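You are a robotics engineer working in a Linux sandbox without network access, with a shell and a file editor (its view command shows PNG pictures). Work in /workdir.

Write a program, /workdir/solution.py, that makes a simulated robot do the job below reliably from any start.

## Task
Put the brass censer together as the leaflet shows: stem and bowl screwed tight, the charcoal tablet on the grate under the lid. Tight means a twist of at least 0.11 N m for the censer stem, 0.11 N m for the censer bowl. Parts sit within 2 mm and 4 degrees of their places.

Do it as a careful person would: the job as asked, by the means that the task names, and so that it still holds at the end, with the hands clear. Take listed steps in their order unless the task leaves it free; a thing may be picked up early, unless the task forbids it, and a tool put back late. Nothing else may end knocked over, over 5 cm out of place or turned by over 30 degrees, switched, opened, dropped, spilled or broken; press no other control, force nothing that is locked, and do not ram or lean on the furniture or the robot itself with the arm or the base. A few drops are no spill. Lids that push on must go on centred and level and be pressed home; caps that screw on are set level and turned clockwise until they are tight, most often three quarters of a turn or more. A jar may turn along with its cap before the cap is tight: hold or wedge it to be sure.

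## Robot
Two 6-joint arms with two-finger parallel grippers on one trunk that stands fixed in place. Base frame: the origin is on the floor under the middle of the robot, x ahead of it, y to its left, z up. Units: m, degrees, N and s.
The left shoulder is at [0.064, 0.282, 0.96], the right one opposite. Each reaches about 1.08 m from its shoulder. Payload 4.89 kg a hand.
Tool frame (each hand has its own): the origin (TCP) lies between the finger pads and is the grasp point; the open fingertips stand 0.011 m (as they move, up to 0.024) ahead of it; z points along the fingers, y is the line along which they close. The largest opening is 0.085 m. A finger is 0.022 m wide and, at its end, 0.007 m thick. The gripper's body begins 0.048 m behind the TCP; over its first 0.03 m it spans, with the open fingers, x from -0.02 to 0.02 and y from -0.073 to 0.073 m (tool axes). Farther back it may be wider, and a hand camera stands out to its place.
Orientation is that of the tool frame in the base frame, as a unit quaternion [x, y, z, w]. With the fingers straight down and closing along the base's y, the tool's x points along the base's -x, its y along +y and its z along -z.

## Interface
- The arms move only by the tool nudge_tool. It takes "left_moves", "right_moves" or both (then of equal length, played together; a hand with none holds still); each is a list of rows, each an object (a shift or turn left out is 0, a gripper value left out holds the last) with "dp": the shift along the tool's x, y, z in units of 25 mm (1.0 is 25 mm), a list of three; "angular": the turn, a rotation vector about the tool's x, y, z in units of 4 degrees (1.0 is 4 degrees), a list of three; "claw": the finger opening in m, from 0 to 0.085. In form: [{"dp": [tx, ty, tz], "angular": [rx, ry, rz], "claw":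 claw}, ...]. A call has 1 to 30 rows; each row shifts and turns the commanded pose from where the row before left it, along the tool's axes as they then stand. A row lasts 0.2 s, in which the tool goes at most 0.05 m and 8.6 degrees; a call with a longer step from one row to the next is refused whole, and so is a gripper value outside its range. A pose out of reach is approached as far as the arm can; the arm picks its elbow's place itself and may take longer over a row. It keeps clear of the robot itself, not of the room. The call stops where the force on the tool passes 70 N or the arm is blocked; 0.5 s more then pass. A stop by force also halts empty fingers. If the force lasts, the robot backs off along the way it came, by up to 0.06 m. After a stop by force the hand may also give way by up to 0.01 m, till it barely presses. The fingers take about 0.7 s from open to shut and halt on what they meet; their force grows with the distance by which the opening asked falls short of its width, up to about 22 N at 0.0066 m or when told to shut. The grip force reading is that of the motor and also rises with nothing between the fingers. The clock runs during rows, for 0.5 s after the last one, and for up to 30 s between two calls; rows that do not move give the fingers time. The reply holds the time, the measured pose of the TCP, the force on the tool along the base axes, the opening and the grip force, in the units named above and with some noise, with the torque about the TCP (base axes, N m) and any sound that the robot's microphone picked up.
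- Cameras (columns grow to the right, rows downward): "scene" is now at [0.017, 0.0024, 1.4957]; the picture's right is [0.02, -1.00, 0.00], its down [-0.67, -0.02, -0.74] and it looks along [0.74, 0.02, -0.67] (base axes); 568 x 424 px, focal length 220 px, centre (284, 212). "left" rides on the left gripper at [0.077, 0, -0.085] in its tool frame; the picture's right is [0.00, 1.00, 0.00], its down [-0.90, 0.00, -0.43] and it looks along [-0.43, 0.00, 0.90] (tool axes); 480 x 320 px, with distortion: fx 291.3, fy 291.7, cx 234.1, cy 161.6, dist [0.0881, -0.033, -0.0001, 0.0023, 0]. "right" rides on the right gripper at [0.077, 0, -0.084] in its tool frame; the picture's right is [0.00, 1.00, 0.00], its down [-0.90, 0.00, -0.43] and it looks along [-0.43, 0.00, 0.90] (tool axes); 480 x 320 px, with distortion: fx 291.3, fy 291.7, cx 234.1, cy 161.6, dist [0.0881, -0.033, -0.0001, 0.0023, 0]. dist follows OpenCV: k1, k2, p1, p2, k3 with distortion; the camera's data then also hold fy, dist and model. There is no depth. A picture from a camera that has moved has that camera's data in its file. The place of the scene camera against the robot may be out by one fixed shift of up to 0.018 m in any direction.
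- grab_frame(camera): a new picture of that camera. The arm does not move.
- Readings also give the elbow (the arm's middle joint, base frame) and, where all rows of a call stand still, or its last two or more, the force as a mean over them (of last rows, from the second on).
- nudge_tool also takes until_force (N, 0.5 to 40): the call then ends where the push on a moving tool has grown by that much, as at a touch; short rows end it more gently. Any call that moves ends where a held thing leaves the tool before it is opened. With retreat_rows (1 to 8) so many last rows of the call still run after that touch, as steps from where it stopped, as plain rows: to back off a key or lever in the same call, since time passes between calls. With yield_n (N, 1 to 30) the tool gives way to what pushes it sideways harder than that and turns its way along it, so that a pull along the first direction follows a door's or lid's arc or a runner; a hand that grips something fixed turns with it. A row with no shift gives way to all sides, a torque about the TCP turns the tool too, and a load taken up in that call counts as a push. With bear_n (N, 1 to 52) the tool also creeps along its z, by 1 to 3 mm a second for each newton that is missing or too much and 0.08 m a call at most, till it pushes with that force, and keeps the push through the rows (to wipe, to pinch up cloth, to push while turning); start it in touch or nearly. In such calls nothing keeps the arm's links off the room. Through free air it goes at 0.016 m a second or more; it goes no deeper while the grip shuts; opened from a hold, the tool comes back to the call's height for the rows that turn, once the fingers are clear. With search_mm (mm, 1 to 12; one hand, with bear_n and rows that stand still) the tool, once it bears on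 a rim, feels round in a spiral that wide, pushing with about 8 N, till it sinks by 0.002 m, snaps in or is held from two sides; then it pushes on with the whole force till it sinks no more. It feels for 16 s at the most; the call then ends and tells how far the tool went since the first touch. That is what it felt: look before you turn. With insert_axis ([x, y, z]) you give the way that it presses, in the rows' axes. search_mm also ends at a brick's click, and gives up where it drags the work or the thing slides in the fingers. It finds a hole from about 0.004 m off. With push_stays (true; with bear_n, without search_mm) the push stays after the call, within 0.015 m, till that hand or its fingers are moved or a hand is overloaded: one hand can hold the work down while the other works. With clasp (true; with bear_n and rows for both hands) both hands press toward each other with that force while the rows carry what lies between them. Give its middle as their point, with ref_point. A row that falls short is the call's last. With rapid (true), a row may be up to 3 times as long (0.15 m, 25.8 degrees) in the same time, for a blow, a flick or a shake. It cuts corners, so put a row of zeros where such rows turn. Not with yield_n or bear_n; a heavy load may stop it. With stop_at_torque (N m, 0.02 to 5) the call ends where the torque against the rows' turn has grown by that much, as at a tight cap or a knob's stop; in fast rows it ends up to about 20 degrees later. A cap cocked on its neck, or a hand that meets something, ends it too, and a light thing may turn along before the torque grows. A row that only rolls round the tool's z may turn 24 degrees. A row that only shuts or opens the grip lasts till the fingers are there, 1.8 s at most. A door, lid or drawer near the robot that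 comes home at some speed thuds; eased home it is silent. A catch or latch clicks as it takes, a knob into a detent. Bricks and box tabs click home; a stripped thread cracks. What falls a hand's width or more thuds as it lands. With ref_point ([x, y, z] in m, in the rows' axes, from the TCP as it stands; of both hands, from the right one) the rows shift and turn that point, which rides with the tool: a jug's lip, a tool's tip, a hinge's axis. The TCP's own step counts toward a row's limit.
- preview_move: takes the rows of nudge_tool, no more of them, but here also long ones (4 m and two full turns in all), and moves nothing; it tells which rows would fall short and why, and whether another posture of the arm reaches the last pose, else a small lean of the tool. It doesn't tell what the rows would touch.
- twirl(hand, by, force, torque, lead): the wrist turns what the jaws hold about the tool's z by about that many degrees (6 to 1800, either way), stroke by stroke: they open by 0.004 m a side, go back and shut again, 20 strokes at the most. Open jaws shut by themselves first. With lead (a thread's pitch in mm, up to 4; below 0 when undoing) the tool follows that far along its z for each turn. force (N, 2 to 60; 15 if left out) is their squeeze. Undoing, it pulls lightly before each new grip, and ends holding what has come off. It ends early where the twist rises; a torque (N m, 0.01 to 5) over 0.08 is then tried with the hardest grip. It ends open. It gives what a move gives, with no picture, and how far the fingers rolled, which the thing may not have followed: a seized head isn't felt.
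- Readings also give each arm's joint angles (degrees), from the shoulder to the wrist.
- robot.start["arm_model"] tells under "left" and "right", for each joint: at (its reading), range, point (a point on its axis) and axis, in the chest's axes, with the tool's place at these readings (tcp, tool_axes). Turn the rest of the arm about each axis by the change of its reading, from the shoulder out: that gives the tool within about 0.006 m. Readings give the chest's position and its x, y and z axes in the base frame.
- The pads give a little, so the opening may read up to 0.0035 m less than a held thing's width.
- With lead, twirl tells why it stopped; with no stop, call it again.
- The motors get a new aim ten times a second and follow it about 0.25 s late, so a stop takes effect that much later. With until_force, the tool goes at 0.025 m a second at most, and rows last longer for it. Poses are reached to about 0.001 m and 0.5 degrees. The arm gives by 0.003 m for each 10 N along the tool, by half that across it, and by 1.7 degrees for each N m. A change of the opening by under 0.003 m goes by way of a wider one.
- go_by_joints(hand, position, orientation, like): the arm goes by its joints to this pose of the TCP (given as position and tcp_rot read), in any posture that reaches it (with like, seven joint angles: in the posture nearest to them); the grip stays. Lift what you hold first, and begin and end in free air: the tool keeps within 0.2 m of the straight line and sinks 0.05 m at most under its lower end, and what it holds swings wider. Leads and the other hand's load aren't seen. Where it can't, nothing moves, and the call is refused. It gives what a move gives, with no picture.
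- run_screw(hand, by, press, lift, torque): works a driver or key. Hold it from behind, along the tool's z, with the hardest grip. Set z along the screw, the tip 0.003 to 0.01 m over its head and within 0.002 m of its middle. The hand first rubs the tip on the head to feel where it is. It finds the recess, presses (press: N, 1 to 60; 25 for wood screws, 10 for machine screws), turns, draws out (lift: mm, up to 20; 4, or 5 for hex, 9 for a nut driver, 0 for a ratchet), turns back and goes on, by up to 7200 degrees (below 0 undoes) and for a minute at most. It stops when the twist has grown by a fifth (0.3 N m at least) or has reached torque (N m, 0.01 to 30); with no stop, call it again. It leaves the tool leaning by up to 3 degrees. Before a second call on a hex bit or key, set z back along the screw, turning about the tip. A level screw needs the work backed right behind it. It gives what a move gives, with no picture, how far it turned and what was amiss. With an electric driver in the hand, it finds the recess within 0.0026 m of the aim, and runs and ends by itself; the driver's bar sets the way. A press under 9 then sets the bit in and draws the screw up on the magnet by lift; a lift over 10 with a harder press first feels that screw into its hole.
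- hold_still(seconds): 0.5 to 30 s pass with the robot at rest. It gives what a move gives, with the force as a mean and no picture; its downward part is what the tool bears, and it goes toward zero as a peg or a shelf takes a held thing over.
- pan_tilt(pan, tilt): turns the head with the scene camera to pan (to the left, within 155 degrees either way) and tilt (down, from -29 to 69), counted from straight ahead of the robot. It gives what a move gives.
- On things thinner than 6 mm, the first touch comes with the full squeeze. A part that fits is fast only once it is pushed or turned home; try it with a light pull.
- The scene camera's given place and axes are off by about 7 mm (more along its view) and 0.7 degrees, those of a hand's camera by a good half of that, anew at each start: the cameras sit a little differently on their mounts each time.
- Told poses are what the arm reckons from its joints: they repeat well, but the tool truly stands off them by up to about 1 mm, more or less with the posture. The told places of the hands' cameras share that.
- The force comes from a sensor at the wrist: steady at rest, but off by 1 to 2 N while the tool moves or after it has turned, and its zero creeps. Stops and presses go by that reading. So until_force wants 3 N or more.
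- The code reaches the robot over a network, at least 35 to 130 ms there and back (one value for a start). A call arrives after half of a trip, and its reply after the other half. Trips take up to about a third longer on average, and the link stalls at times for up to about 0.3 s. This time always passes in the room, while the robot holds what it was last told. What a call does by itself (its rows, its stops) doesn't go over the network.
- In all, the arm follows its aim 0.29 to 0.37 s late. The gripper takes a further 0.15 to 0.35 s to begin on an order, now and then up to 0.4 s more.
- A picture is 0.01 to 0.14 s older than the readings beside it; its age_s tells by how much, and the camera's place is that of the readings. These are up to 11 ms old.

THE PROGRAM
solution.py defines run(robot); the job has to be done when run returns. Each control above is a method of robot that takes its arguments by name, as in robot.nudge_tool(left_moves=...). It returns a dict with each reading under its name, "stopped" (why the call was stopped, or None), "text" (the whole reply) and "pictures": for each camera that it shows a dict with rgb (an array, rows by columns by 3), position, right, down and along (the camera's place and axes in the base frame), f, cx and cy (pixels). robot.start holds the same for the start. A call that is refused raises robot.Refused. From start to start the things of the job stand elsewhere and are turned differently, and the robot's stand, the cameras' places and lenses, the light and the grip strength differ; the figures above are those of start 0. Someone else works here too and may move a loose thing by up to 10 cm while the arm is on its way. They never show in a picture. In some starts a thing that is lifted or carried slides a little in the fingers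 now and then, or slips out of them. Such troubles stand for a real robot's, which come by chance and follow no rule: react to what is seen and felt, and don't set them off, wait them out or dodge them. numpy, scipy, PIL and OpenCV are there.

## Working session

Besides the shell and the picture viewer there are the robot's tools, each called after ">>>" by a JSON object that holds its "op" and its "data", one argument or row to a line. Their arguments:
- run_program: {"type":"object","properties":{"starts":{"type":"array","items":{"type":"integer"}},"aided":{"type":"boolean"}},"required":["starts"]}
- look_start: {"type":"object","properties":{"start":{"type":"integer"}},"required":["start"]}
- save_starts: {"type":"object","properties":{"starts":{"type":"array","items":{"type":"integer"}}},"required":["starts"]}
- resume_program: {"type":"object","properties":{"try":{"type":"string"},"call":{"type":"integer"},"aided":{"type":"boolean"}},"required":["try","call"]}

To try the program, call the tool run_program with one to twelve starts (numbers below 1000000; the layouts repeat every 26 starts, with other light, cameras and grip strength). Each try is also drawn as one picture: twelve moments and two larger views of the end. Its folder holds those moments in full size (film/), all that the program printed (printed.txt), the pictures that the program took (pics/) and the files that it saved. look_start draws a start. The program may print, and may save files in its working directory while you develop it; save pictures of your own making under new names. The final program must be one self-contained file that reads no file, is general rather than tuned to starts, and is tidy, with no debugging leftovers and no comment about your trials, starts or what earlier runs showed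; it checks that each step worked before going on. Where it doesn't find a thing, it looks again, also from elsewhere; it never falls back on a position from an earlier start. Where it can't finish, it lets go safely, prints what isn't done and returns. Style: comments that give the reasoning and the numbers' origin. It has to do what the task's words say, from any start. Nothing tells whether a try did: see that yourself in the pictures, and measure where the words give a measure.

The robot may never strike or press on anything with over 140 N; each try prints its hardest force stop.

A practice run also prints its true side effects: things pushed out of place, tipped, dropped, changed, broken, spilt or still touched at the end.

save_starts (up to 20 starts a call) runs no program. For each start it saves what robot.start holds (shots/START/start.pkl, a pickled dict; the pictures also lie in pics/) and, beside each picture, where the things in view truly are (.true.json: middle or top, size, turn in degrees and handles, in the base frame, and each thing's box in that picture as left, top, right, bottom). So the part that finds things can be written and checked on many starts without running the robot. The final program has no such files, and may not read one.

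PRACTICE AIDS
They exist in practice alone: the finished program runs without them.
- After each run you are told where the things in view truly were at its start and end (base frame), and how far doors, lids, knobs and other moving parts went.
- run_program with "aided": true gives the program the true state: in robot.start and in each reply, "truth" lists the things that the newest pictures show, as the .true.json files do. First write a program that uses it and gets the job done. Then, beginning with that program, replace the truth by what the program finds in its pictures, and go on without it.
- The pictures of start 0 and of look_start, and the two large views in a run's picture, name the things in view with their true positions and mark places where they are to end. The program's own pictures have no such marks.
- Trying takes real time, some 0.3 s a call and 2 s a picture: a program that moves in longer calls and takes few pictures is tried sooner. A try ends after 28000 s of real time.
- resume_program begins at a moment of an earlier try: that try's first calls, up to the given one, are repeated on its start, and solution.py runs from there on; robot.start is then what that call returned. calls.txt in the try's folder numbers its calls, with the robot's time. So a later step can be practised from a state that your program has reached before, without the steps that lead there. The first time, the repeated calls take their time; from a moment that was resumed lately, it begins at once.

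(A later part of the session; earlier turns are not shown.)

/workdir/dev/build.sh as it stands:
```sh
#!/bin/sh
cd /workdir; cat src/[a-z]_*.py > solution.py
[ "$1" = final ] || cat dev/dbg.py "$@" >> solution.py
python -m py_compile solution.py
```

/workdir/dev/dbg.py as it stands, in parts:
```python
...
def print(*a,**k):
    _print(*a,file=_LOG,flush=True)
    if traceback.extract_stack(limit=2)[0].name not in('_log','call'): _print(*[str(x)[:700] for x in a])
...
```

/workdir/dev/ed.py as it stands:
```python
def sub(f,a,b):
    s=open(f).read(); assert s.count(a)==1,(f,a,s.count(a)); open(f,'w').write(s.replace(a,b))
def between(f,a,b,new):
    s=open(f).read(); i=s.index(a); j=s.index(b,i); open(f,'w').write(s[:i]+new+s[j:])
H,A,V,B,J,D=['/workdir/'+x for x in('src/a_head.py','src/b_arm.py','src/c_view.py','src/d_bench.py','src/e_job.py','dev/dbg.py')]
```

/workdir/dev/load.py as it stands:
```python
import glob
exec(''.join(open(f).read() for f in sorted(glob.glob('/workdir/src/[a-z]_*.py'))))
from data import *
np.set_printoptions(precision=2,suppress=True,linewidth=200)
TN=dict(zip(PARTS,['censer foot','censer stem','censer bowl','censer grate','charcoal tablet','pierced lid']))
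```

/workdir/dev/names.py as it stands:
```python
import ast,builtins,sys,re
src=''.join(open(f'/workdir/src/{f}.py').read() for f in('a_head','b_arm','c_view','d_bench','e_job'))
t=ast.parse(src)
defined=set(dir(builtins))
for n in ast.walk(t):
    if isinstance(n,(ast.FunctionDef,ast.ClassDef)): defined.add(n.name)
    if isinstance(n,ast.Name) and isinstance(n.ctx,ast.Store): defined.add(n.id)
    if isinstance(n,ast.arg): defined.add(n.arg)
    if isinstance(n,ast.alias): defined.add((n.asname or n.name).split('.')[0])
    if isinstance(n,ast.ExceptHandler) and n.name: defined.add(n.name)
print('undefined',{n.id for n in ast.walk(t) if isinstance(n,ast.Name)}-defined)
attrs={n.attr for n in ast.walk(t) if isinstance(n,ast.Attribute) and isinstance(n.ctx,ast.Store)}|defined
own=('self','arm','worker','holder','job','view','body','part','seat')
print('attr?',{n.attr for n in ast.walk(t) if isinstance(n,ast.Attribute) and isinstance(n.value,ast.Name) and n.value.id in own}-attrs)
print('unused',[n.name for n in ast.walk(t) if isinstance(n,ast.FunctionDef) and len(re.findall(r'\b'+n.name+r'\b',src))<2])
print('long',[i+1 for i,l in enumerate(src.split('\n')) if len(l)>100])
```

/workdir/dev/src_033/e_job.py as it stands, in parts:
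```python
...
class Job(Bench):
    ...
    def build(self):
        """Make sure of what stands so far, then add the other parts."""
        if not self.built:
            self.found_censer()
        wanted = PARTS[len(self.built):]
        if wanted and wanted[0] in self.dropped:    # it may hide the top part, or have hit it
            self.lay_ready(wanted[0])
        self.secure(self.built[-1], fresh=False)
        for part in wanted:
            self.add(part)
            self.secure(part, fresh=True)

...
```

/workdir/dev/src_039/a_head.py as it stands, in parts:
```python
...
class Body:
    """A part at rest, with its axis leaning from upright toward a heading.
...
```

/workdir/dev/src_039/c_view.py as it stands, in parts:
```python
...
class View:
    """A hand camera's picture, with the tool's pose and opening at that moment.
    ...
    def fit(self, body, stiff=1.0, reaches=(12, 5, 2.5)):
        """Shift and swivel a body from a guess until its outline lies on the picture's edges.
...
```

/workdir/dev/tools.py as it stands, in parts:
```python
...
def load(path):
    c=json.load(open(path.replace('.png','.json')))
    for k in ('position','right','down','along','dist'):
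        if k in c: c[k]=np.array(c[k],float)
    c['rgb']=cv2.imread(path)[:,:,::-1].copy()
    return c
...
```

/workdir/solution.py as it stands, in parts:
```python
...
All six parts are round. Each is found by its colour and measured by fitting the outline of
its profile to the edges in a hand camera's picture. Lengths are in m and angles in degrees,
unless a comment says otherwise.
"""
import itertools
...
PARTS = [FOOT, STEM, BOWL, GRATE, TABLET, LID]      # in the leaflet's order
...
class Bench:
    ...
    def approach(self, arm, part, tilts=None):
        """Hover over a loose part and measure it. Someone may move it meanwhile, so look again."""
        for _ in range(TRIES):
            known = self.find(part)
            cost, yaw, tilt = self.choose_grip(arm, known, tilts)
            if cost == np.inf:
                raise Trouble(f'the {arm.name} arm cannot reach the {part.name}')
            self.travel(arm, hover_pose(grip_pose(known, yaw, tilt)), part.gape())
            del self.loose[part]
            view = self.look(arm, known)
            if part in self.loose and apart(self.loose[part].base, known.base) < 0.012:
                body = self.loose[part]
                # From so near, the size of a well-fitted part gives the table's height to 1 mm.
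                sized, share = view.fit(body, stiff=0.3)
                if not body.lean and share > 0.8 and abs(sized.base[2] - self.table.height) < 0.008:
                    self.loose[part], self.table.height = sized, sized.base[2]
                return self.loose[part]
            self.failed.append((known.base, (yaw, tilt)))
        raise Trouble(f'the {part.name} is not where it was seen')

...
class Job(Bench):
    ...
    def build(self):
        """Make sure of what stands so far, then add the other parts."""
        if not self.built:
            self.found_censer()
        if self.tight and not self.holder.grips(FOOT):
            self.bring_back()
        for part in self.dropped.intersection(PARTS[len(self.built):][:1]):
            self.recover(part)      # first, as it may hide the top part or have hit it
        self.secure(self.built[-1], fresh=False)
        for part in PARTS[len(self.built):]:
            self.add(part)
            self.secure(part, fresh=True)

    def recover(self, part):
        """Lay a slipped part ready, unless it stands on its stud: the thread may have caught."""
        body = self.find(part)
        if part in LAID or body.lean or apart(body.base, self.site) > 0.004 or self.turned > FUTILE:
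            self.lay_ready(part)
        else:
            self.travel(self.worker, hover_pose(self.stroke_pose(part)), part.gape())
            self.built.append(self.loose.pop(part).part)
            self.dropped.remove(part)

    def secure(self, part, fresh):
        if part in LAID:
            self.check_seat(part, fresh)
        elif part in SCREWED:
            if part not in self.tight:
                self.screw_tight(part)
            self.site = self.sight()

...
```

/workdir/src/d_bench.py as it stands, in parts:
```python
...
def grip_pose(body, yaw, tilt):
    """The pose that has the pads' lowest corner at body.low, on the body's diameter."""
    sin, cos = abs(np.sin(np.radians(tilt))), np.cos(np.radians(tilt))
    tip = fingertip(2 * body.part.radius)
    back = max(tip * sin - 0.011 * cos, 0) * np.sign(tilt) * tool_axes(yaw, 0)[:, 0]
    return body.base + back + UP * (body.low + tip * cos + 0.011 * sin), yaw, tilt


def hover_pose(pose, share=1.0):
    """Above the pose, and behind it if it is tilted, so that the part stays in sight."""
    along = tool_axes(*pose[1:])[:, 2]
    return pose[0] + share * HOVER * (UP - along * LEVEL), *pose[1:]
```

```bash
cd /workdir && cat > /tmp/e6.py <<'EOF'
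import sys; sys.path.insert(0,'/workdir/dev')
from ed import *
sub(J,"""        for part in self.dropped.intersection(PARTS[len(self.built):][:1]):
            self.recover(part)      # first, as it may hide the top part or have hit it
""","""        wanted = PARTS[len(self.built):]
        if wanted and wanted[0] in self.dropped:    # it may hide the top part, or have hit it
            self.recover(wanted[0])
""")
sub(J,"""            self.built.append(self.loose.pop(part).part)
            self.dropped.remove(part)
""","""            del self.loose[part]
            self.dropped.remove(part)
            self.built.append(part)
""")
sub(J,"""    def secure(self, part, fresh):
""","""    def secure(self, part, fresh):
        \"\"\"See that the top part is seated or tight; fresh tells that it has just been put on.\"\"\"
""")
sub(H,"""its profile to the edges in a hand camera's picture. Lengths are in m and angles in degrees,
unless a comment says otherwise.
""","""its profile to the edges in a hand camera's picture. Every step is checked by sight or touch;
a part that has slipped or been moved is searched for, stood up if need be and taken again.

Lengths are in m and angles in degrees, unless a comment says otherwise.
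""")
EOF
python /tmp/e6.py && sh dev/build.sh final && python dev/names.py; cp solution.py dev/solution_040.py; md5sum solution.py
```

```text
undefined set()
attr? set()
unused ['run']
long []
384fc425e030c2dc7930a0155d50699d  solution.py
```

>>> {"op": "run_program", "data": {
  "starts": [216,217,218,219,220,221,222,223,224,225,226,227]
}}

```text
start 216: the program ran to its end; ended at 637 s after 314 calls; force stops 0; side effects: none; picture: runs/040_start216/film.png
truly, at the start (base frame, m): censer foot middle [0.818, 0.081, 0.752], turned 65.0 degrees; censer grate middle [0.703, 0.041, 0.75], turned -137.0 degrees; charcoal tablet middle [0.851, -0.205, 0.747], turned -146.0 degrees; pierced lid middle [0.893, -0.124, 0.767], turned -135.0 degrees; censer stem middle [0.704, -0.221, 0.761], turned 73.0 degrees; censer bowl middle [0.91, 0.203, 0.758], turned 176.0 degrees; long tape strip middle [0.755, 0.455, 0.827], its own corners [[0.756, 0.471, 0.845], [0.74, 0.462, 0.845], [0.753, 0.44, 0.809], [0.769, 0.449, 0.809]], 69% lying open; tape holder middle [0.786, 0.401, 0.791], turned -150.0 degrees
truly, at the end (base frame, m): censer foot middle [0.684, -0.09, 0.752], turned 57.0 degrees; charcoal tablet middle [0.684, -0.09, 0.848], turned -150.0 degrees; pierced lid middle [0.685, -0.09, 0.865], turned -129.0 degrees; censer stem middle [0.684, -0.09, 0.779], turned 130.0 degrees; censer bowl middle [0.684, -0.09, 0.811], turned -144.0 degrees; tape holder middle [0.786, 0.401, 0.791], turned -150.0 degrees
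The censer is together.

start 217: the program ran to its end; ended at 706 s after 363 calls; force stops 0; side effects: none; picture: runs/040_start217/film.png
truly, at the start (base frame, m): censer foot middle [0.745, -0.016, 0.752], turned -97.0 degrees; censer grate middle [0.748, -0.106, 0.75], turned -124.0 degrees; charcoal tablet middle [0.956, -0.146, 0.747], turned 156.0 degrees; pierced lid middle [0.889, 0.072, 0.767], turned -70.0 degrees; censer stem middle [0.726, 0.089, 0.761], turned -131.0 degrees; censer bowl middle [0.798, 0.198, 0.758], turned 179.0 degrees
truly, at the end (base frame, m): censer foot middle [0.687, 0.251, 0.752], turned -67.0 degrees; censer grate middle [0.686, 0.25, 0.833], turned -109.0 degrees; charcoal tablet middle [0.686, 0.25, 0.848], turned 122.0 degrees; pierced lid middle [0.687, 0.25, 0.865], turned -59.0 degrees; censer stem middle [0.687, 0.251, 0.779], turned -29.0 degrees; censer bowl middle [0.687, 0.251, 0.811], turned -88.0 degrees; tape holder middle [0.786, 0.501, 0.791], turned -150.0 degrees
Trying again: the grate slipped from the grip.
Trying again: the grate slipped from the grip.
Trying again: the grate slipped from the grip.
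The censer is together.

start 218: the program ran to its end; ended at 624 s after 298 calls; force stops 0; side effects: none; picture: runs/040_start218/film.png
truly, at the start (base frame, m): censer foot middle [0.705, 0.08, 0.752], turned 66.0 degrees; censer grate middle [0.809, 0.11, 0.75], turned -102.0 degrees; charcoal tablet middle [0.842, 0.204, 0.747], turned -123.0 degrees; pierced lid middle [0.858, -0.002, 0.767], turned -123.0 degrees; censer stem middle [0.927, 0.243, 0.761], turned -30.0 degrees; censer bowl middle [0.968, 0.077, 0.758], turned 87.0 degrees; tape holder middle [0.786, 0.551, 0.791], turned -150.0 degrees
truly, at the end (base frame, m): censer foot middle [0.68, 0.25, 0.752], turned 79.0 degrees; censer grate middle [0.68, 0.251, 0.833], turned -92.0 degrees; charcoal tablet middle [0.679, 0.251, 0.848], turned -122.0 degrees; pierced lid middle [0.68, 0.251, 0.865], turned -108.0 degrees; censer stem middle [0.68, 0.25, 0.779], turned 54.0 degrees; censer bowl middle [0.68, 0.25, 0.811], turned 70.0 degrees; long tape strip middle [0.755, 0.605, 0.827], its own corners [[0.756, 0.621, 0.845], [0.74, 0.612, 0.845], [0.753, 0.59, 0.809], [0.769, 0.599, 0.809]], 69% lying open; tape holder middle [0.786, 0.551, 0.791], turned -150.0 degrees
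The censer is together.

start 219: the program ran to its end; ended at 574 s after 284 calls; force stops 0; side effects: none; picture: runs/040_start219/film.png
truly, at the start (base frame, m): censer foot middle [0.703, -0.005, 0.752], turned -84.0 degrees; censer grate middle [0.744, -0.131, 0.75], turned -96.0 degrees; charcoal tablet middle [0.692, -0.214, 0.747], turned 98.0 degrees; pierced lid middle [0.901, -0.025, 0.767], turned 98.0 degrees; censer stem middle [0.821, -0.053, 0.761], turned 151.0 degrees; censer bowl middle [0.776, 0.096, 0.758], turned -157.0 degrees; long tape strip middle [0.754, 0.456, 0.827], its own corners [[0.756, 0.471, 0.845], [0.74, 0.462, 0.845], [0.753, 0.44, 0.809], [0.769, 0.449, 0.809]], 69% lying open; tape holder middle [0.786, 0.401, 0.791], turned -150.0 degrees
truly, at the end (base frame, m): censer foot middle [0.686, -0.01, 0.752], turned -85.0 degrees; pierced lid middle [0.687, -0.011, 0.865], turned -151.0 degrees; censer stem middle [0.686, -0.01, 0.779], turned -162.0 degrees; censer bowl middle [0.686, -0.01, 0.811], turned -120.0 degrees; long tape strip middle [0.754, 0.456, 0.827], its own corners [[0.756, 0.471, 0.845], [0.74, 0.462, 0.845], [0.753, 0.44, 0.809], [0.769, 0.449, 0.809]], 69% lying open; tape holder middle [0.786, 0.401, 0.791], turned -150.0 degrees
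The censer is together.

start 220: the program ran to its end; ended at 588 s after 294 calls; force stops 0; side effects: none; picture: runs/040_start220/film.png
truly, at the start (base frame, m): censer foot middle [0.702, 0.266, 0.752], turned 142.0 degrees; censer grate middle [0.782, 0.049, 0.75], turned -1.0 degrees; charcoal tablet middle [0.9, 0.155, 0.747], turned -89.0 degrees; pierced lid middle [0.695, -0.028, 0.767], turned 41.0 degrees; censer stem middle [0.806, 0.145, 0.761], turned 50.0 degrees; censer bowl middle [0.89, 0.055, 0.758], turned 161.0 degrees; long tape strip middle [0.755, 0.605, 0.827], its own corners [[0.756, 0.621, 0.845], [0.74, 0.612, 0.845], [0.753, 0.59, 0.809], [0.769, 0.599, 0.809]], 69% lying open; tape holder middle [0.786, 0.551, 0.791], turned -150.0 degrees
truly, at the end (base frame, m): censer foot middle [0.684, 0.25, 0.752], turned 140.0 degrees; censer grate middle [0.685, 0.25, 0.833], turned 14.0 degrees; charcoal tablet middle [0.685, 0.25, 0.848], turned -83.0 degrees; pierced lid middle [0.685, 0.25, 0.865], turned 63.0 degrees; censer bowl middle [0.684, 0.25, 0.811], turned -100.0 degrees; tape holder middle [0.786, 0.551, 0.791], turned -150.0 degrees
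The censer is together.

start 221: the program ran to its end; ended at 616 s after 308 calls; force stops 0; side effects: none; picture: runs/040_start221/film.png
truly, at the start (base frame, m): censer foot middle [0.885, -0.183, 0.752], turned -2.0 degrees; censer grate middle [0.827, -0.068, 0.75], turned -62.0 degrees; charcoal tablet middle [0.806, -0.248, 0.747], turned 13.0 degrees; pierced lid middle [0.931, -0.042, 0.767], turned 76.0 degrees; censer stem middle [0.709, -0.202, 0.761], turned -158.0 degrees; censer bowl middle [0.701, -0.067, 0.758], turned -162.0 degrees; tape holder middle [0.786, 0.401, 0.791], turned -150.0 degrees
truly, at the end (base frame, m): censer foot middle [0.679, 0.109, 0.752], turned 21.0 degrees; censer grate middle [0.68, 0.11, 0.833], turned -47.0 degrees; pierced lid middle [0.679, 0.11, 0.865], turned -134.0 degrees; censer stem middle [0.679, 0.109, 0.779], turned -103.0 degrees; censer bowl middle [0.679, 0.109, 0.811], turned -117.0 degrees; long tape strip middle [0.754, 0.456, 0.827], its own corners [[0.756, 0.471, 0.845], [0.74, 0.462, 0.845], [0.753, 0.44, 0.809], [0.769, 0.449, 0.809]], 69% lying open; tape holder middle [0.786, 0.401, 0.791], turned -150.0 degrees
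The censer is together.

start 222: the program ran to its end; ended at 718 s after 353 calls; force stops 0; side effects: none; picture: runs/040_start222/film.png
truly, at the start (base frame, m): censer foot middle [0.766, -0.037, 0.752], turned 35.0 degrees; censer grate middle [0.805, 0.168, 0.75], turned -168.0 degrees; charcoal tablet middle [0.623, -0.128, 0.747], turned 7.0 degrees; pierced lid middle [0.778, -0.192, 0.767], turned -97.0 degrees; censer stem middle [0.895, -0.102, 0.761], turned -37.0 degrees; censer bowl middle [0.643, -0.026, 0.758], turned 51.0 degrees; long tape strip middle [0.704, 0.506, 0.827], its own corners [[0.706, 0.521, 0.845], [0.69, 0.512, 0.845], [0.703, 0.49, 0.809], [0.719, 0.499, 0.809]], 69% lying open; tape holder middle [0.736, 0.451, 0.791], turned -150.0 degrees
truly, at the end (base frame, m): censer foot middle [0.635, 0.15, 0.752], turned 51.0 degrees; censer grate middle [0.636, 0.15, 0.833], turned -28.0 degrees; pierced lid middle [0.636, 0.15, 0.865], turned -65.0 degrees; censer stem middle [0.635, 0.15, 0.779], turned 67.0 degrees; censer bowl middle [0.635, 0.15, 0.811], turned 89.0 degrees; long tape strip middle [0.704, 0.506, 0.827], its own corners [[0.706, 0.521, 0.845], [0.69, 0.512, 0.845], [0.703, 0.49, 0.809], [0.719, 0.499, 0.809]], 69% lying open; tape holder middle [0.736, 0.451, 0.791], turned -150.0 degrees
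Trying again: the foot slipped from the grip.
Trying again: the stem slipped from the grip.
Trying again: the lid slipped from the grip.
The censer is together.

start 223: the program ran to its end; ended at 785 s after 372 calls; force stops 0; side effects: none; picture: runs/040_start223/film.png
truly, at the start (base frame, m): censer foot middle [0.942, 0.323, 0.752], turned 161.0 degrees; censer grate middle [0.767, -0.131, 0.75], turned 48.0 degrees; charcoal tablet middle [0.895, 0.075, 0.747], turned -81.0 degrees; pierced lid middle [0.887, 0.175, 0.767], turned -156.0 degrees; censer stem middle [0.772, 0.072, 0.761], turned 174.0 degrees; censer bowl middle [0.77, 0.194, 0.758], turned 77.0 degrees
truly, at the end (base frame, m): censer foot middle [0.731, -0.022, 0.752], turned 133.0 degrees; censer grate middle [0.731, -0.022, 0.833], turned 54.0 degrees; charcoal tablet middle [0.732, -0.022, 0.848], turned -78.0 degrees; pierced lid middle [0.731, -0.022, 0.865], turned -172.0 degrees; censer stem middle [0.731, -0.022, 0.779], turned -87.0 degrees; censer bowl middle [0.731, -0.022, 0.811], turned -166.0 degrees
Trying again: the bowl slipped from the grip.
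Trying again: the bowl slipped in the fingers.
The censer is together.

start 224: the program ran to its end; ended at 709 s after 348 calls; force stops 0; side effects: none; picture: runs/040_start224/film.png
truly, at the start (base frame, m): censer foot middle [0.804, -0.091, 0.752], turned -90.0 degrees; censer grate middle [0.933, -0.165, 0.75], turned -73.0 degrees; charcoal tablet middle [0.775, 0.011, 0.747], turned 22.0 degrees; pierced lid middle [0.734, 0.124, 0.767], turned -39.0 degrees; censer stem middle [0.963, -0.015, 0.761], turned -19.0 degrees; censer bowl middle [0.875, 0.078, 0.758], turned 67.0 degrees
truly, at the end (base frame, m): censer foot middle [0.732, -0.151, 0.752], turned -93.0 degrees; censer grate middle [0.732, -0.15, 0.833], turned -70.0 degrees; charcoal tablet middle [0.732, -0.15, 0.848], turned 12.0 degrees; pierced lid middle [0.732, -0.15, 0.865], turned -44.0 degrees; censer stem middle [0.732, -0.151, 0.779], turned 75.0 degrees; censer bowl middle [0.732, -0.151, 0.811], turned 77.0 degrees
The censer is together.

start 225: the program ran to its end; ended at 840 s after 399 calls; force stops 0; side effects: none; picture: runs/040_start225/film.png
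truly, at the start (base frame, m): censer foot middle [0.704, -0.098, 0.752], turned -164.0 degrees; censer grate middle [0.829, 0.142, 0.75], turned -126.0 degrees; charcoal tablet middle [0.732, 0.113, 0.747], turned 57.0 degrees; pierced lid middle [0.833, -0.026, 0.767], turned 27.0 degrees; censer stem middle [0.63, 0.106, 0.761], turned 134.0 degrees; censer bowl middle [0.746, 0.038, 0.758], turned 4.0 degrees
truly, at the end (base frame, m): censer foot middle [0.635, 0.251, 0.752], turned 178.0 degrees; censer grate middle [0.636, 0.251, 0.833], turned 24.0 degrees; charcoal tablet middle [0.635, 0.25, 0.848], turned 70.0 degrees; pierced lid middle [0.636, 0.25, 0.865], turned 1.0 degrees; censer bowl middle [0.635, 0.251, 0.811], turned 111.0 degrees; tape holder middle [0.736, 0.501, 0.791], turned -150.0 degrees
Trying again: the foot slipped from the grip.
Trying again: the foot slipped in the fingers.
Trying again: the stem slipped from the grip.
Trying again: the grate slipped from the grip.
Trying again: the grate slipped from the grip.
Trying again: the lid slipped from the grip.
The censer is together.

start 226: the program ran to its end; ended at 653 s after 350 calls; force stops 0; side effects: none; picture: runs/040_start226/film.png
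truly, at the start (base frame, m): censer foot middle [0.885, 0.246, 0.752], turned -40.0 degrees; censer grate middle [0.732, -0.004, 0.75], turned 78.0 degrees; charcoal tablet middle [0.798, 0.206, 0.747], turned 37.0 degrees; pierced lid middle [0.968, 0.024, 0.767], turned 178.0 degrees; censer stem middle [0.712, 0.225, 0.761], turned 0.0 degrees; censer bowl middle [0.823, 0.048, 0.758], turned -151.0 degrees; long tape strip middle [0.804, 0.606, 0.827], its own corners [[0.806, 0.621, 0.845], [0.79, 0.612, 0.845], [0.803, 0.59, 0.809], [0.819, 0.599, 0.809]], 69% lying open; tape holder middle [0.836, 0.551, 0.791], turned -150.0 degrees
truly, at the end (base frame, m): censer foot middle [0.727, 0.088, 0.752], turned -54.0 degrees; censer grate middle [0.727, 0.088, 0.833], turned 85.0 degrees; charcoal tablet middle [0.726, 0.088, 0.848], turned 27.0 degrees; pierced lid middle [0.726, 0.088, 0.865], turned 29.0 degrees; censer bowl middle [0.727, 0.088, 0.811], turned -50.0 degrees
The censer is together.

start 227: the program ran to its end; ended at 571 s after 284 calls; force stops 0; side effects: none; picture: runs/040_start227/film.png
truly, at the start (base frame, m): censer foot middle [0.85, 0.037, 0.752], turned -175.0 degrees; censer grate middle [0.886, 0.179, 0.75], turned 8.0 degrees; charcoal tablet middle [0.695, 0.032, 0.747], turned 11.0 degrees; pierced lid middle [0.913, -0.076, 0.767], turned -120.0 degrees; censer stem middle [0.686, -0.029, 0.761], turned -78.0 degrees; censer bowl middle [0.862, 0.311, 0.758], turned 151.0 degrees; long tape strip middle [0.705, 0.605, 0.827], its own corners [[0.706, 0.621, 0.845], [0.69, 0.612, 0.845], [0.703, 0.59, 0.809], [0.719, 0.599, 0.809]], 69% lying open; tape holder middle [0.736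, 0.551, 0.791], turned -150.0 degrees
truly, at the end (base frame, m): censer foot middle [0.635, 0.19, 0.752], turned -166.0 degrees; censer grate middle [0.635, 0.189, 0.833], turned 6.0 degrees; charcoal tablet middle [0.635, 0.19, 0.848], turned 23.0 degrees; pierced lid middle [0.635, 0.19, 0.865], turned 103.0 degrees; censer stem middle [0.635, 0.19, 0.779], turned 62.0 degrees; censer bowl middle [0.635, 0.19, 0.811], turned -127.0 degrees; long tape strip middle [0.705, 0.605, 0.827], its own corners [[0.706, 0.621, 0.845], [0.69, 0.612, 0.845], [0.703, 0.59, 0.809], [0.719, 0.599, 0.809]], 69% lying open; tape holder middle [0.736, 0.551, 0.791], turned -150.0 degrees
The censer is together.
```

>>> {"op": "run_program", "data": {
  "starts": [228,229,230,231,232,233,234,235,236,237,238,239]
}}

```text
start 228: the program ran to its end; ended at 587 s after 298 calls; force stops 0; side effects: none; picture: runs/041_start228/film.png
truly, at the start (base frame, m): censer foot middle [0.738, -0.065, 0.752], turned 100.0 degrees; censer grate middle [0.847, 0.123, 0.75], turned 96.0 degrees; charcoal tablet middle [0.924, 0.133, 0.747], turned 172.0 degrees; pierced lid middle [0.633, -0.02, 0.767], turned -3.0 degrees; censer stem middle [0.781, 0.123, 0.761], turned -63.0 degrees; censer bowl middle [0.829, -0.057, 0.758], turned 156.0 degrees; long tape strip middle [0.705, 0.555, 0.827], its own corners [[0.706, 0.571, 0.845], [0.69, 0.562, 0.845], [0.703, 0.54, 0.809], [0.719, 0.549, 0.809]], 69% lying open; tape holder middle [0.736, 0.501, 0.791], turned -150.0 degrees
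truly, at the end (base frame, m): censer foot middle [0.637, 0.209, 0.752], turned 119.0 degrees; censer grate middle [0.637, 0.209, 0.833], turned 100.0 degrees; charcoal tablet middle [0.636, 0.209, 0.848], turned 160.0 degrees; pierced lid middle [0.637, 0.208, 0.865], turned 17.0 degrees; censer stem middle [0.637, 0.209, 0.779], turned 37.0 degrees; censer bowl middle [0.637, 0.209, 0.811], turned -95.0 degrees; long tape strip middle [0.705, 0.555, 0.827], its own corners [[0.706, 0.571, 0.845], [0.69, 0.562, 0.845], [0.703, 0.54, 0.809], [0.719, 0.549, 0.809]], 69% lying open; tape holder middle [0.736, 0.501, 0.791], turned -150.0 degrees
The censer is together.

start 229: the program ran to its end; ended at 695 s after 361 calls; force stops 0; side effects: none; picture: runs/041_start229/film.png
truly, at the start (base frame, m): censer foot middle [0.817, 0.133, 0.752], turned -105.0 degrees; censer grate middle [0.751, -0.041, 0.75], turned 161.0 degrees; charcoal tablet middle [0.857, 0.229, 0.747], turned -146.0 degrees; pierced lid middle [0.88, -0.028, 0.767], turned -167.0 degrees; censer stem middle [0.955, 0.059, 0.761], turned 14.0 degrees; censer bowl middle [0.926, 0.15, 0.758], turned 68.0 degrees
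truly, at the end (base frame, m): censer foot middle [0.736, 0.119, 0.752], turned -108.0 degrees; censer grate middle [0.736, 0.119, 0.833], turned 172.0 degrees; charcoal tablet middle [0.735, 0.119, 0.848], turned -157.0 degrees; pierced lid middle [0.736, 0.119, 0.865], turned 80.0 degrees; censer bowl middle [0.736, 0.119, 0.811], turned 162.0 degrees
Trying again: the tablet is off its seat.
The censer is together.

start 230: the program ran to its end; ended at 603 s after 304 calls; force stops 0; side effects: none; picture: runs/041_start230/film.png
truly, at the start (base frame, m): censer foot middle [0.797, 0.16, 0.752], turned -24.0 degrees; censer grate middle [0.863, 0.004, 0.75], turned -62.0 degrees; charcoal tablet middle [0.909, 0.3, 0.747], turned -67.0 degrees; pierced lid middle [0.894, 0.164, 0.767], turned -122.0 degrees; censer stem middle [0.759, 0.02, 0.761], turned -27.0 degrees; censer bowl middle [0.954, 0.03, 0.758], turned 86.0 degrees; long tape strip middle [0.805, 0.655, 0.827], its own corners [[0.806, 0.671, 0.845], [0.79, 0.662, 0.845], [0.803, 0.64, 0.809], [0.819, 0.649, 0.809]], 69% lying open; tape holder middle [0.836, 0.601, 0.791], turned -150.0 degrees
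truly, at the end (base frame, m): censer foot middle [0.729, 0.2, 0.752], turned -21.0 degrees; censer grate middle [0.729, 0.2, 0.833], turned -51.0 degrees; charcoal tablet middle [0.729, 0.2, 0.848], turned -75.0 degrees; pierced lid middle [0.729, 0.2, 0.865], turned -122.0 degrees; censer stem middle [0.729, 0.2, 0.779], turned 76.0 degrees; censer bowl middle [0.729, 0.2, 0.811], turned -39.0 degrees
The censer is together.

start 231: the program ran to its end; ended at 669 s after 327 calls; force stops 0; side effects: none; picture: runs/041_start231/film.png
truly, at the start (base frame, m): censer foot middle [0.802, 0.109, 0.752], turned -98.0 degrees; censer grate middle [0.904, 0.264, 0.75], turned 3.0 degrees; charcoal tablet middle [0.68, 0.186, 0.747], turned 158.0 degrees; pierced lid middle [0.726, 0.01, 0.767], turned 121.0 degrees; censer stem middle [0.901, 0.052, 0.761], turned 155.0 degrees; censer bowl middle [0.88, 0.39, 0.758], turned 165.0 degrees
truly, at the end (base frame, m): censer foot middle [0.687, 0.09, 0.752], turned -103.0 degrees; censer grate middle [0.687, 0.091, 0.833], turned -12.0 degrees; charcoal tablet middle [0.688, 0.091, 0.848], turned 150.0 degrees; pierced lid middle [0.688, 0.09, 0.865], turned 126.0 degrees; censer bowl middle [0.687, 0.09, 0.811], turned -117.0 degrees
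The censer is together.

start 232: the program ran to its end; ended at 666 s after 326 calls; force stops 0; side effects: none; picture: runs/041_start232/film.png
truly, at the start (base frame, m): censer foot middle [0.832, -0.072, 0.752], turned 56.0 degrees; censer grate middle [0.771, 0.066, 0.75], turned -63.0 degrees; charcoal tablet middle [0.879, 0.1, 0.747], turned -40.0 degrees; pierced lid middle [0.937, -0.043, 0.767], turned -60.0 degrees; censer stem middle [0.842, 0.312, 0.761], turned 139.0 degrees; censer bowl middle [0.69, 0.261, 0.758], turned 12.0 degrees
truly, at the end (base frame, m): censer foot middle [0.674, 0.141, 0.752], turned -22.0 degrees; censer grate middle [0.674, 0.141, 0.833], turned -58.0 degrees; charcoal tablet middle [0.673, 0.142, 0.848], turned -41.0 degrees; pierced lid middle [0.674, 0.141, 0.865], turned 157.0 degrees; censer stem middle [0.674, 0.141, 0.779], turned -142.0 degrees; censer bowl middle [0.674, 0.141, 0.811], turned 100.0 degrees; tape holder middle [0.786, 0.551, 0.791], turned -150.0 degrees
The censer is together.

start 233: the program ran to its end; ended at 654 s after 327 calls; force stops 0; side effects: none; picture: runs/041_start233/film.png
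truly, at the start (base frame, m): censer foot middle [0.685, -0.022, 0.752], turned 58.0 degrees; censer grate middle [0.705, -0.126, 0.75], turned 4.0 degrees; charcoal tablet middle [0.831, -0.159, 0.747], turned 0.0 degrees; pierced lid middle [0.951, -0.174, 0.767], turned -135.0 degrees; censer stem middle [0.808, -0.031, 0.761], turned 3.0 degrees; censer bowl middle [0.925, -0.051, 0.758], turned 13.0 degrees; long tape strip middle [0.754, 0.456, 0.827], its own corners [[0.756, 0.471, 0.845], [0.74, 0.462, 0.845], [0.753, 0.44, 0.809], [0.769, 0.449, 0.809]], 69% lying open; tape holder middle [0.786, 0.401, 0.791], turned -150.0 degrees
truly, at the end (base frame, m): censer foot middle [0.681, 0.081, 0.752], turned 65.0 degrees; pierced lid middle [0.681, 0.081, 0.865], turned -7.0 degrees; censer bowl middle [0.681, 0.081, 0.811], turned 122.0 degrees; tape holder middle [0.786, 0.401, 0.791], turned -150.0 degrees
The censer is together.

start 234: the program ran to its end; ended at 721 s after 372 calls; force stops 0; side effects: none; picture: runs/041_start234/film.png
truly, at the start (base frame, m): censer foot middle [0.91, 0.095, 0.752], turned 167.0 degrees; censer grate middle [0.793, 0.017, 0.75], turned 28.0 degrees; charcoal tablet middle [0.884, -0.119, 0.747], turned 178.0 degrees; pierced lid middle [0.8, 0.18, 0.767], turned -53.0 degrees; censer stem middle [0.727, -0.123, 0.761], turned 67.0 degrees; censer bowl middle [1.002, 0.046, 0.758], turned -97.0 degrees; tape holder middle [0.836, 0.501, 0.791], turned -150.0 degrees
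truly, at the end (base frame, m): censer foot middle [0.735, 0.111, 0.752], turned 164.0 degrees; censer grate middle [0.736, 0.111, 0.833], turned 37.0 degrees; charcoal tablet middle [0.736, 0.111, 0.848], turned 39.0 degrees; pierced lid middle [0.736, 0.111, 0.865], turned -15.0 degrees; censer bowl middle [0.735, 0.111, 0.811], turned -79.0 degrees
Trying again: the lid slipped from the grip.
The censer is together.

start 235: the program ran to its end; ended at 847 s after 443 calls; force stops 0; side effects: none; picture: runs/041_start235/film.png
truly, at the start (base frame, m): censer foot middle [0.806, 0.158, 0.752], turned -50.0 degrees; censer grate middle [0.773, 0.015, 0.75], turned -82.0 degrees; charcoal tablet middle [0.959, 0.036, 0.747], turned 53.0 degrees; pierced lid middle [0.852, -0.138, 0.767], turned -26.0 degrees; censer stem middle [0.817, 0.245, 0.761], turned -61.0 degrees; censer bowl middle [0.871, 0.032, 0.758], turned -120.0 degrees
truly, at the end (base frame, m): censer foot middle [0.78, 0.161, 0.752], turned -51.0 degrees; censer grate middle [0.78, 0.161, 0.833], turned -42.0 degrees; charcoal tablet middle [0.779, 0.16, 0.848], turned -65.0 degrees; pierced lid middle [0.781, 0.16, 0.865], turned -132.0 degrees; censer stem middle [0.78, 0.161, 0.779], turned 67.0 degrees; censer bowl middle [0.78, 0.161, 0.811], turned -22.0 degrees
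Trying again: the lid is off its seat.
Trying again: the tablet is off its seat.
Trying again: the grate is off its seat.
The censer is together.

start 236: the program ran to its end; ended at 851 s after 413 calls; force stops 0; side effects: none; picture: runs/041_start236/film.png
truly, at the start (base frame, m): censer foot middle [0.794, -0.045, 0.752], turned -99.0 degrees; censer grate middle [0.993, -0.019, 0.75], turned 24.0 degrees; charcoal tablet middle [0.864, 0.083, 0.747], turned 33.0 degrees; pierced lid middle [1.043, 0.151, 0.767], turned 90.0 degrees; censer stem middle [0.755, 0.135, 0.761], turned 163.0 degrees; censer bowl middle [0.917, 0.241, 0.758], turned 84.0 degrees; tape holder middle [0.836, 0.551, 0.791], turned -150.0 degrees
truly, at the end (base frame, m): censer foot middle [0.735, -0.031, 0.752], turned -101.0 degrees; censer grate middle [0.735, -0.031, 0.833], turned -58.0 degrees; charcoal tablet middle [0.735, -0.03, 0.848], turned 23.0 degrees; pierced lid middle [0.736, -0.03, 0.865], turned 13.0 degrees; censer stem middle [0.735, -0.031, 0.779], turned -102.0 degrees; censer bowl middle [0.735, -0.031, 0.811], turned 171.0 degrees
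Trying again: the lid is off its seat.
Trying again: the lid is off its seat.
Trying again: the tablet is off its seat.
The censer is together.

start 237: the program ran to its end; ended at 727 s after 348 calls; force stops 0; side effects: none; picture: runs/041_start237/film.png
truly, at the start (base frame, m): censer foot middle [0.89, -0.12, 0.752], turned 4.0 degrees; censer grate middle [0.798, -0.044, 0.75], turned 66.0 degrees; charcoal tablet middle [1.05, -0.067, 0.747], turned 76.0 degrees; pierced lid middle [0.745, 0.106, 0.767], turned 175.0 degrees; censer stem middle [0.961, 0.306, 0.761], turned -29.0 degrees; censer bowl middle [0.786, 0.297, 0.758], turned -141.0 degrees; long tape strip middle [0.805, 0.555, 0.827], its own corners [[0.806, 0.571, 0.845], [0.79, 0.562, 0.845], [0.803, 0.54, 0.809], [0.819, 0.549, 0.809]], 69% lying open; tape holder middle [0.836, 0.501, 0.791], turned -150.0 degrees
truly, at the end (base frame, m): censer foot middle [0.726, 0.21, 0.752], turned -6.0 degrees; censer grate middle [0.726, 0.21, 0.833], turned 75.0 degrees; charcoal tablet middle [0.727, 0.21, 0.848], turned 156.0 degrees; pierced lid middle [0.727, 0.21, 0.865], turned -177.0 degrees; censer stem middle [0.726, 0.21, 0.779], turned 54.0 degrees; censer bowl middle [0.726, 0.21, 0.811], turned -51.0 degrees
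Trying again: the bowl slipped from the grip.
The censer is together.

start 238: the program ran to its end; ended at 694 s after 342 calls; force stops 0; side effects: none; picture: runs/041_start238/film.png
truly, at the start (base frame, m): censer foot middle [0.79, 0.104, 0.752], turned 28.0 degrees; censer grate middle [0.714, -0.007, 0.75], turned 145.0 degrees; charcoal tablet middle [0.713, -0.128, 0.747], turned 116.0 degrees; pierced lid middle [0.816, -0.09, 0.767], turned -158.0 degrees; censer stem middle [0.777, -0.186, 0.761], turned -37.0 degrees; censer bowl middle [0.693, 0.088, 0.758], turned -116.0 degrees; long tape strip middle [0.755, 0.505, 0.827], its own corners [[0.756, 0.521, 0.845], [0.74, 0.512, 0.845], [0.753, 0.49, 0.809], [0.769, 0.499, 0.809]], 69% lying open; tape holder middle [0.786, 0.451, 0.791], turned -150.0 degrees
truly, at the end (base frame, m): censer foot middle [0.686, 0.179, 0.752], turned 35.0 degrees; censer grate middle [0.687, 0.179, 0.833], turned 158.0 degrees; pierced lid middle [0.687, 0.179, 0.865], turned -93.0 degrees; censer stem middle [0.686, 0.179, 0.779], turned 18.0 degrees; censer bowl middle [0.686, 0.179, 0.811], turned -159.0 degrees; long tape strip middle [0.755, 0.505, 0.827], its own corners [[0.756, 0.521, 0.845], [0.74, 0.512, 0.845], [0.753, 0.49, 0.809], [0.769, 0.499, 0.809]], 69% lying open; tape holder middle [0.786, 0.451, 0.791], turned -150.0 degrees
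Trying again: the grate slipped in the fingers.
Trying again: the lid slipped from the grip.
The censer is together.

start 239: the program ran to its end; ended at 662 s after 313 calls; force stops 0; side effects: none; picture: runs/041_start239/film.png
truly, at the start (base frame, m): censer foot middle [0.854, 0.084, 0.752], turned -18.0 degrees; censer grate middle [0.98, 0.074, 0.75], turned -118.0 degrees; charcoal tablet middle [0.87, 0.188, 0.747], turned 103.0 degrees; pierced lid middle [0.94, 0.25, 0.767], turned -102.0 degrees; censer stem middle [0.865, 0.007, 0.761], turned 102.0 degrees; censer bowl middle [0.949, -0.051, 0.758], turned 153.0 degrees; long tape strip middle [0.805, 0.605, 0.827], its own corners [[0.806, 0.621, 0.845], [0.79, 0.612, 0.845], [0.803, 0.59, 0.809], [0.819, 0.599, 0.809]], 69% lying open; tape holder middle [0.836, 0.551, 0.791], turned -150.0 degrees
truly, at the end (base frame, m): censer foot middle [0.726, 0.099, 0.752], turned 16.0 degrees; censer grate middle [0.726, 0.099, 0.833], turned 108.0 degrees; charcoal tablet middle [0.726, 0.099, 0.848], turned 93.0 degrees; pierced lid middle [0.726, 0.099, 0.865], turned -115.0 degrees; censer stem middle [0.726, 0.099, 0.779], turned -155.0 degrees; censer bowl middle [0.726, 0.099, 0.811], turned -140.0 degrees
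Trying again: the bowl slipped from the grip.
The censer is together.
```

```bash
cd /workdir && ls runs/041_start235/film | head -20 | tr '\n' ' '; cat > dev/fin.py <<'EOF'
import glob,cv2,numpy as np,os
T=[]
for d in sorted(glob.glob('/workdir/runs/04[01]_*')):
    P=sorted((f for f in glob.glob(d+'/pics/*.png') if 'scene' not in f),key=lambda f:int(os.path.basename(f).split('_')[0]))
    a,b=(cv2.resize(cv2.imread(P[i])[70:240,155:325],(110,110),interpolation=cv2.INTER_AREA) for i in(-8,-1))
    t=np.hstack([a,b]); cv2.putText(t,d[-3:],(2,12),0,.45,(0,255,0)); T.append(t)
cv2.imwrite('/workdir/pics/fin.png',np.vstack([np.hstack(T[i:i+6]) for i in range(0,24,6)]))
EOF
python dev/fin.py; cd dev; cat > v24.py <<'EOF'
from rv import *
import json
for s,c in(('235',[.780,.161]),('236',[.735,-.031])):
    P=sorted((f for f in glob.glob(f'/workdir/runs/041_start{s}/pics/*.png') if 'scene' not in f),key=lambda f:int(os.path.basename(f).split('_')[0])); prev=None; print(s,end=': ')
    for f in P:
        x=json.load(open(f[:-4]+'.json')); A=np.column_stack([x[k] for k in('right','down','along')]); pos=np.array(x['position'])
        if abs(A[0,0])<.99 or abs(pos[0]-c[0])>.006 or abs(abs(pos[1]-c[1])-.077)>.008: continue
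        for p in PARTS[2:]:
            seat=Body(p,np.array([*c,.7405+p.seat]))
            if abs(hover_pose(grip_pose(seat,0,0))[0][2]+.085-pos[2])<.009:
                x['rgb']=cv2.imread(f)[:,:,::-1]; M=np.array([[0,-.9,-.43],[1,0,0],[0,-.43,.9]]); M=Rotation.from_matrix(M); tool=A@M.as_matrix().T; m=np.array([.077,0,-.085])
                v=View(x,pos-tool@m,tool,.06,np.append(m,M.as_rotvec())); b,sh=v.fit(seat)
                if sh>.6:
                    if prev and prev[0] is p: print(p.name[0]+'(%.1f %.1f %.1f)'%tuple((b.base+prev[1])*500-seat.base*1e3),end=' '); prev=None
                    else: prev=p,b.base
    print()
EOF
python v24.py
```

```text
00_0s.png 01_43s.png 02_68s.png 03_111s.png 04_142s.png 05_202s.png 06_254s.png 07_362s.png 08_450s.png 09_633s.png 10_742s.png 11_847s.png 235: b(0.9 -0.3 1.9) g(1.2 0.1 2.3) t(1.0 0.2 0.6) l(-0.4 0.0 1.1) t(-0.2 -0.1 0.5) g(-0.2 -0.2 2.2) b(1.1 -0.0 1.9) g(1.0 0.1 2.3) t(-0.1 -0.3 0.7) l(1.6 -0.2 1.2) 
236: b(0.9 1.3 0.9) g(-0.1 0.8 1.2) t(0.8 0.5 0.1) l(-0.3 -0.2 0.1) t(0.7 0.8 0.1) l(1.6 1.5 0.1) t(1.2 0.9 0.1) g(0.6 1.1 1.1) t(0.1 1.6 0.3) l(1.0 1.8 0.1) 
```

View /workdir/pics/fin.png

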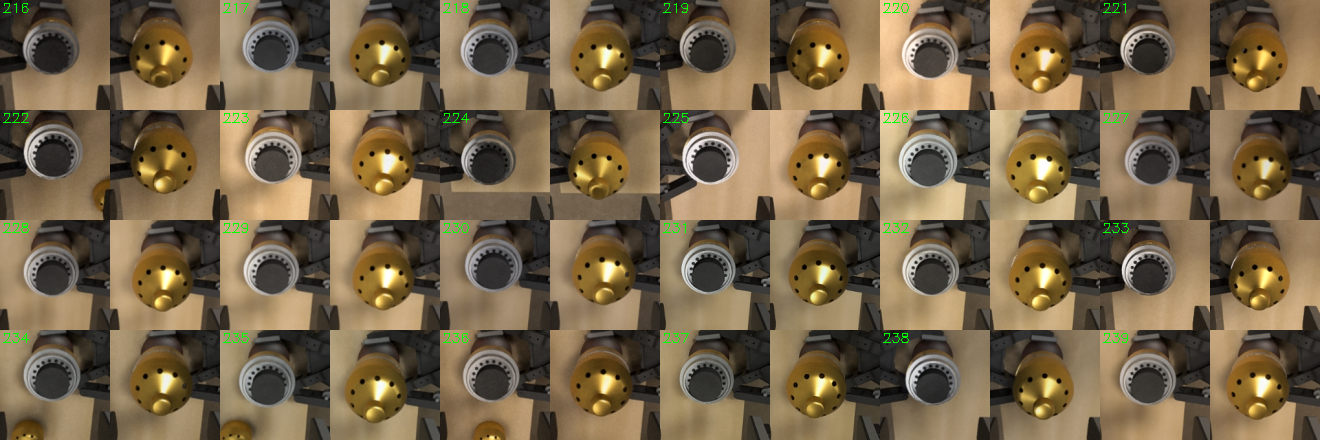

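```bash
cd /workdir && md5sum solution.py dev/solution_040.py && grep -n '^import\|^from' solution.py && (grep -nE 'open\(|pickle|truth|imread|np\.load' solution.py || echo 'no file access, no truth'); python dev/names.py
```

```text
384fc425e030c2dc7930a0155d50699d  solution.py
384fc425e030c2dc7930a0155d50699d  dev/solution_040.py
4:from the side while the other (the worker) builds on it from above. The holder's camera then
13:import itertools
15:import cv2
16:import numpy as np
17:from scipy import ndimage
18:from scipy.spatial.transform import Rotation
no file access, no truth
undefined set()
attr? set()
unused ['run']
long []
```

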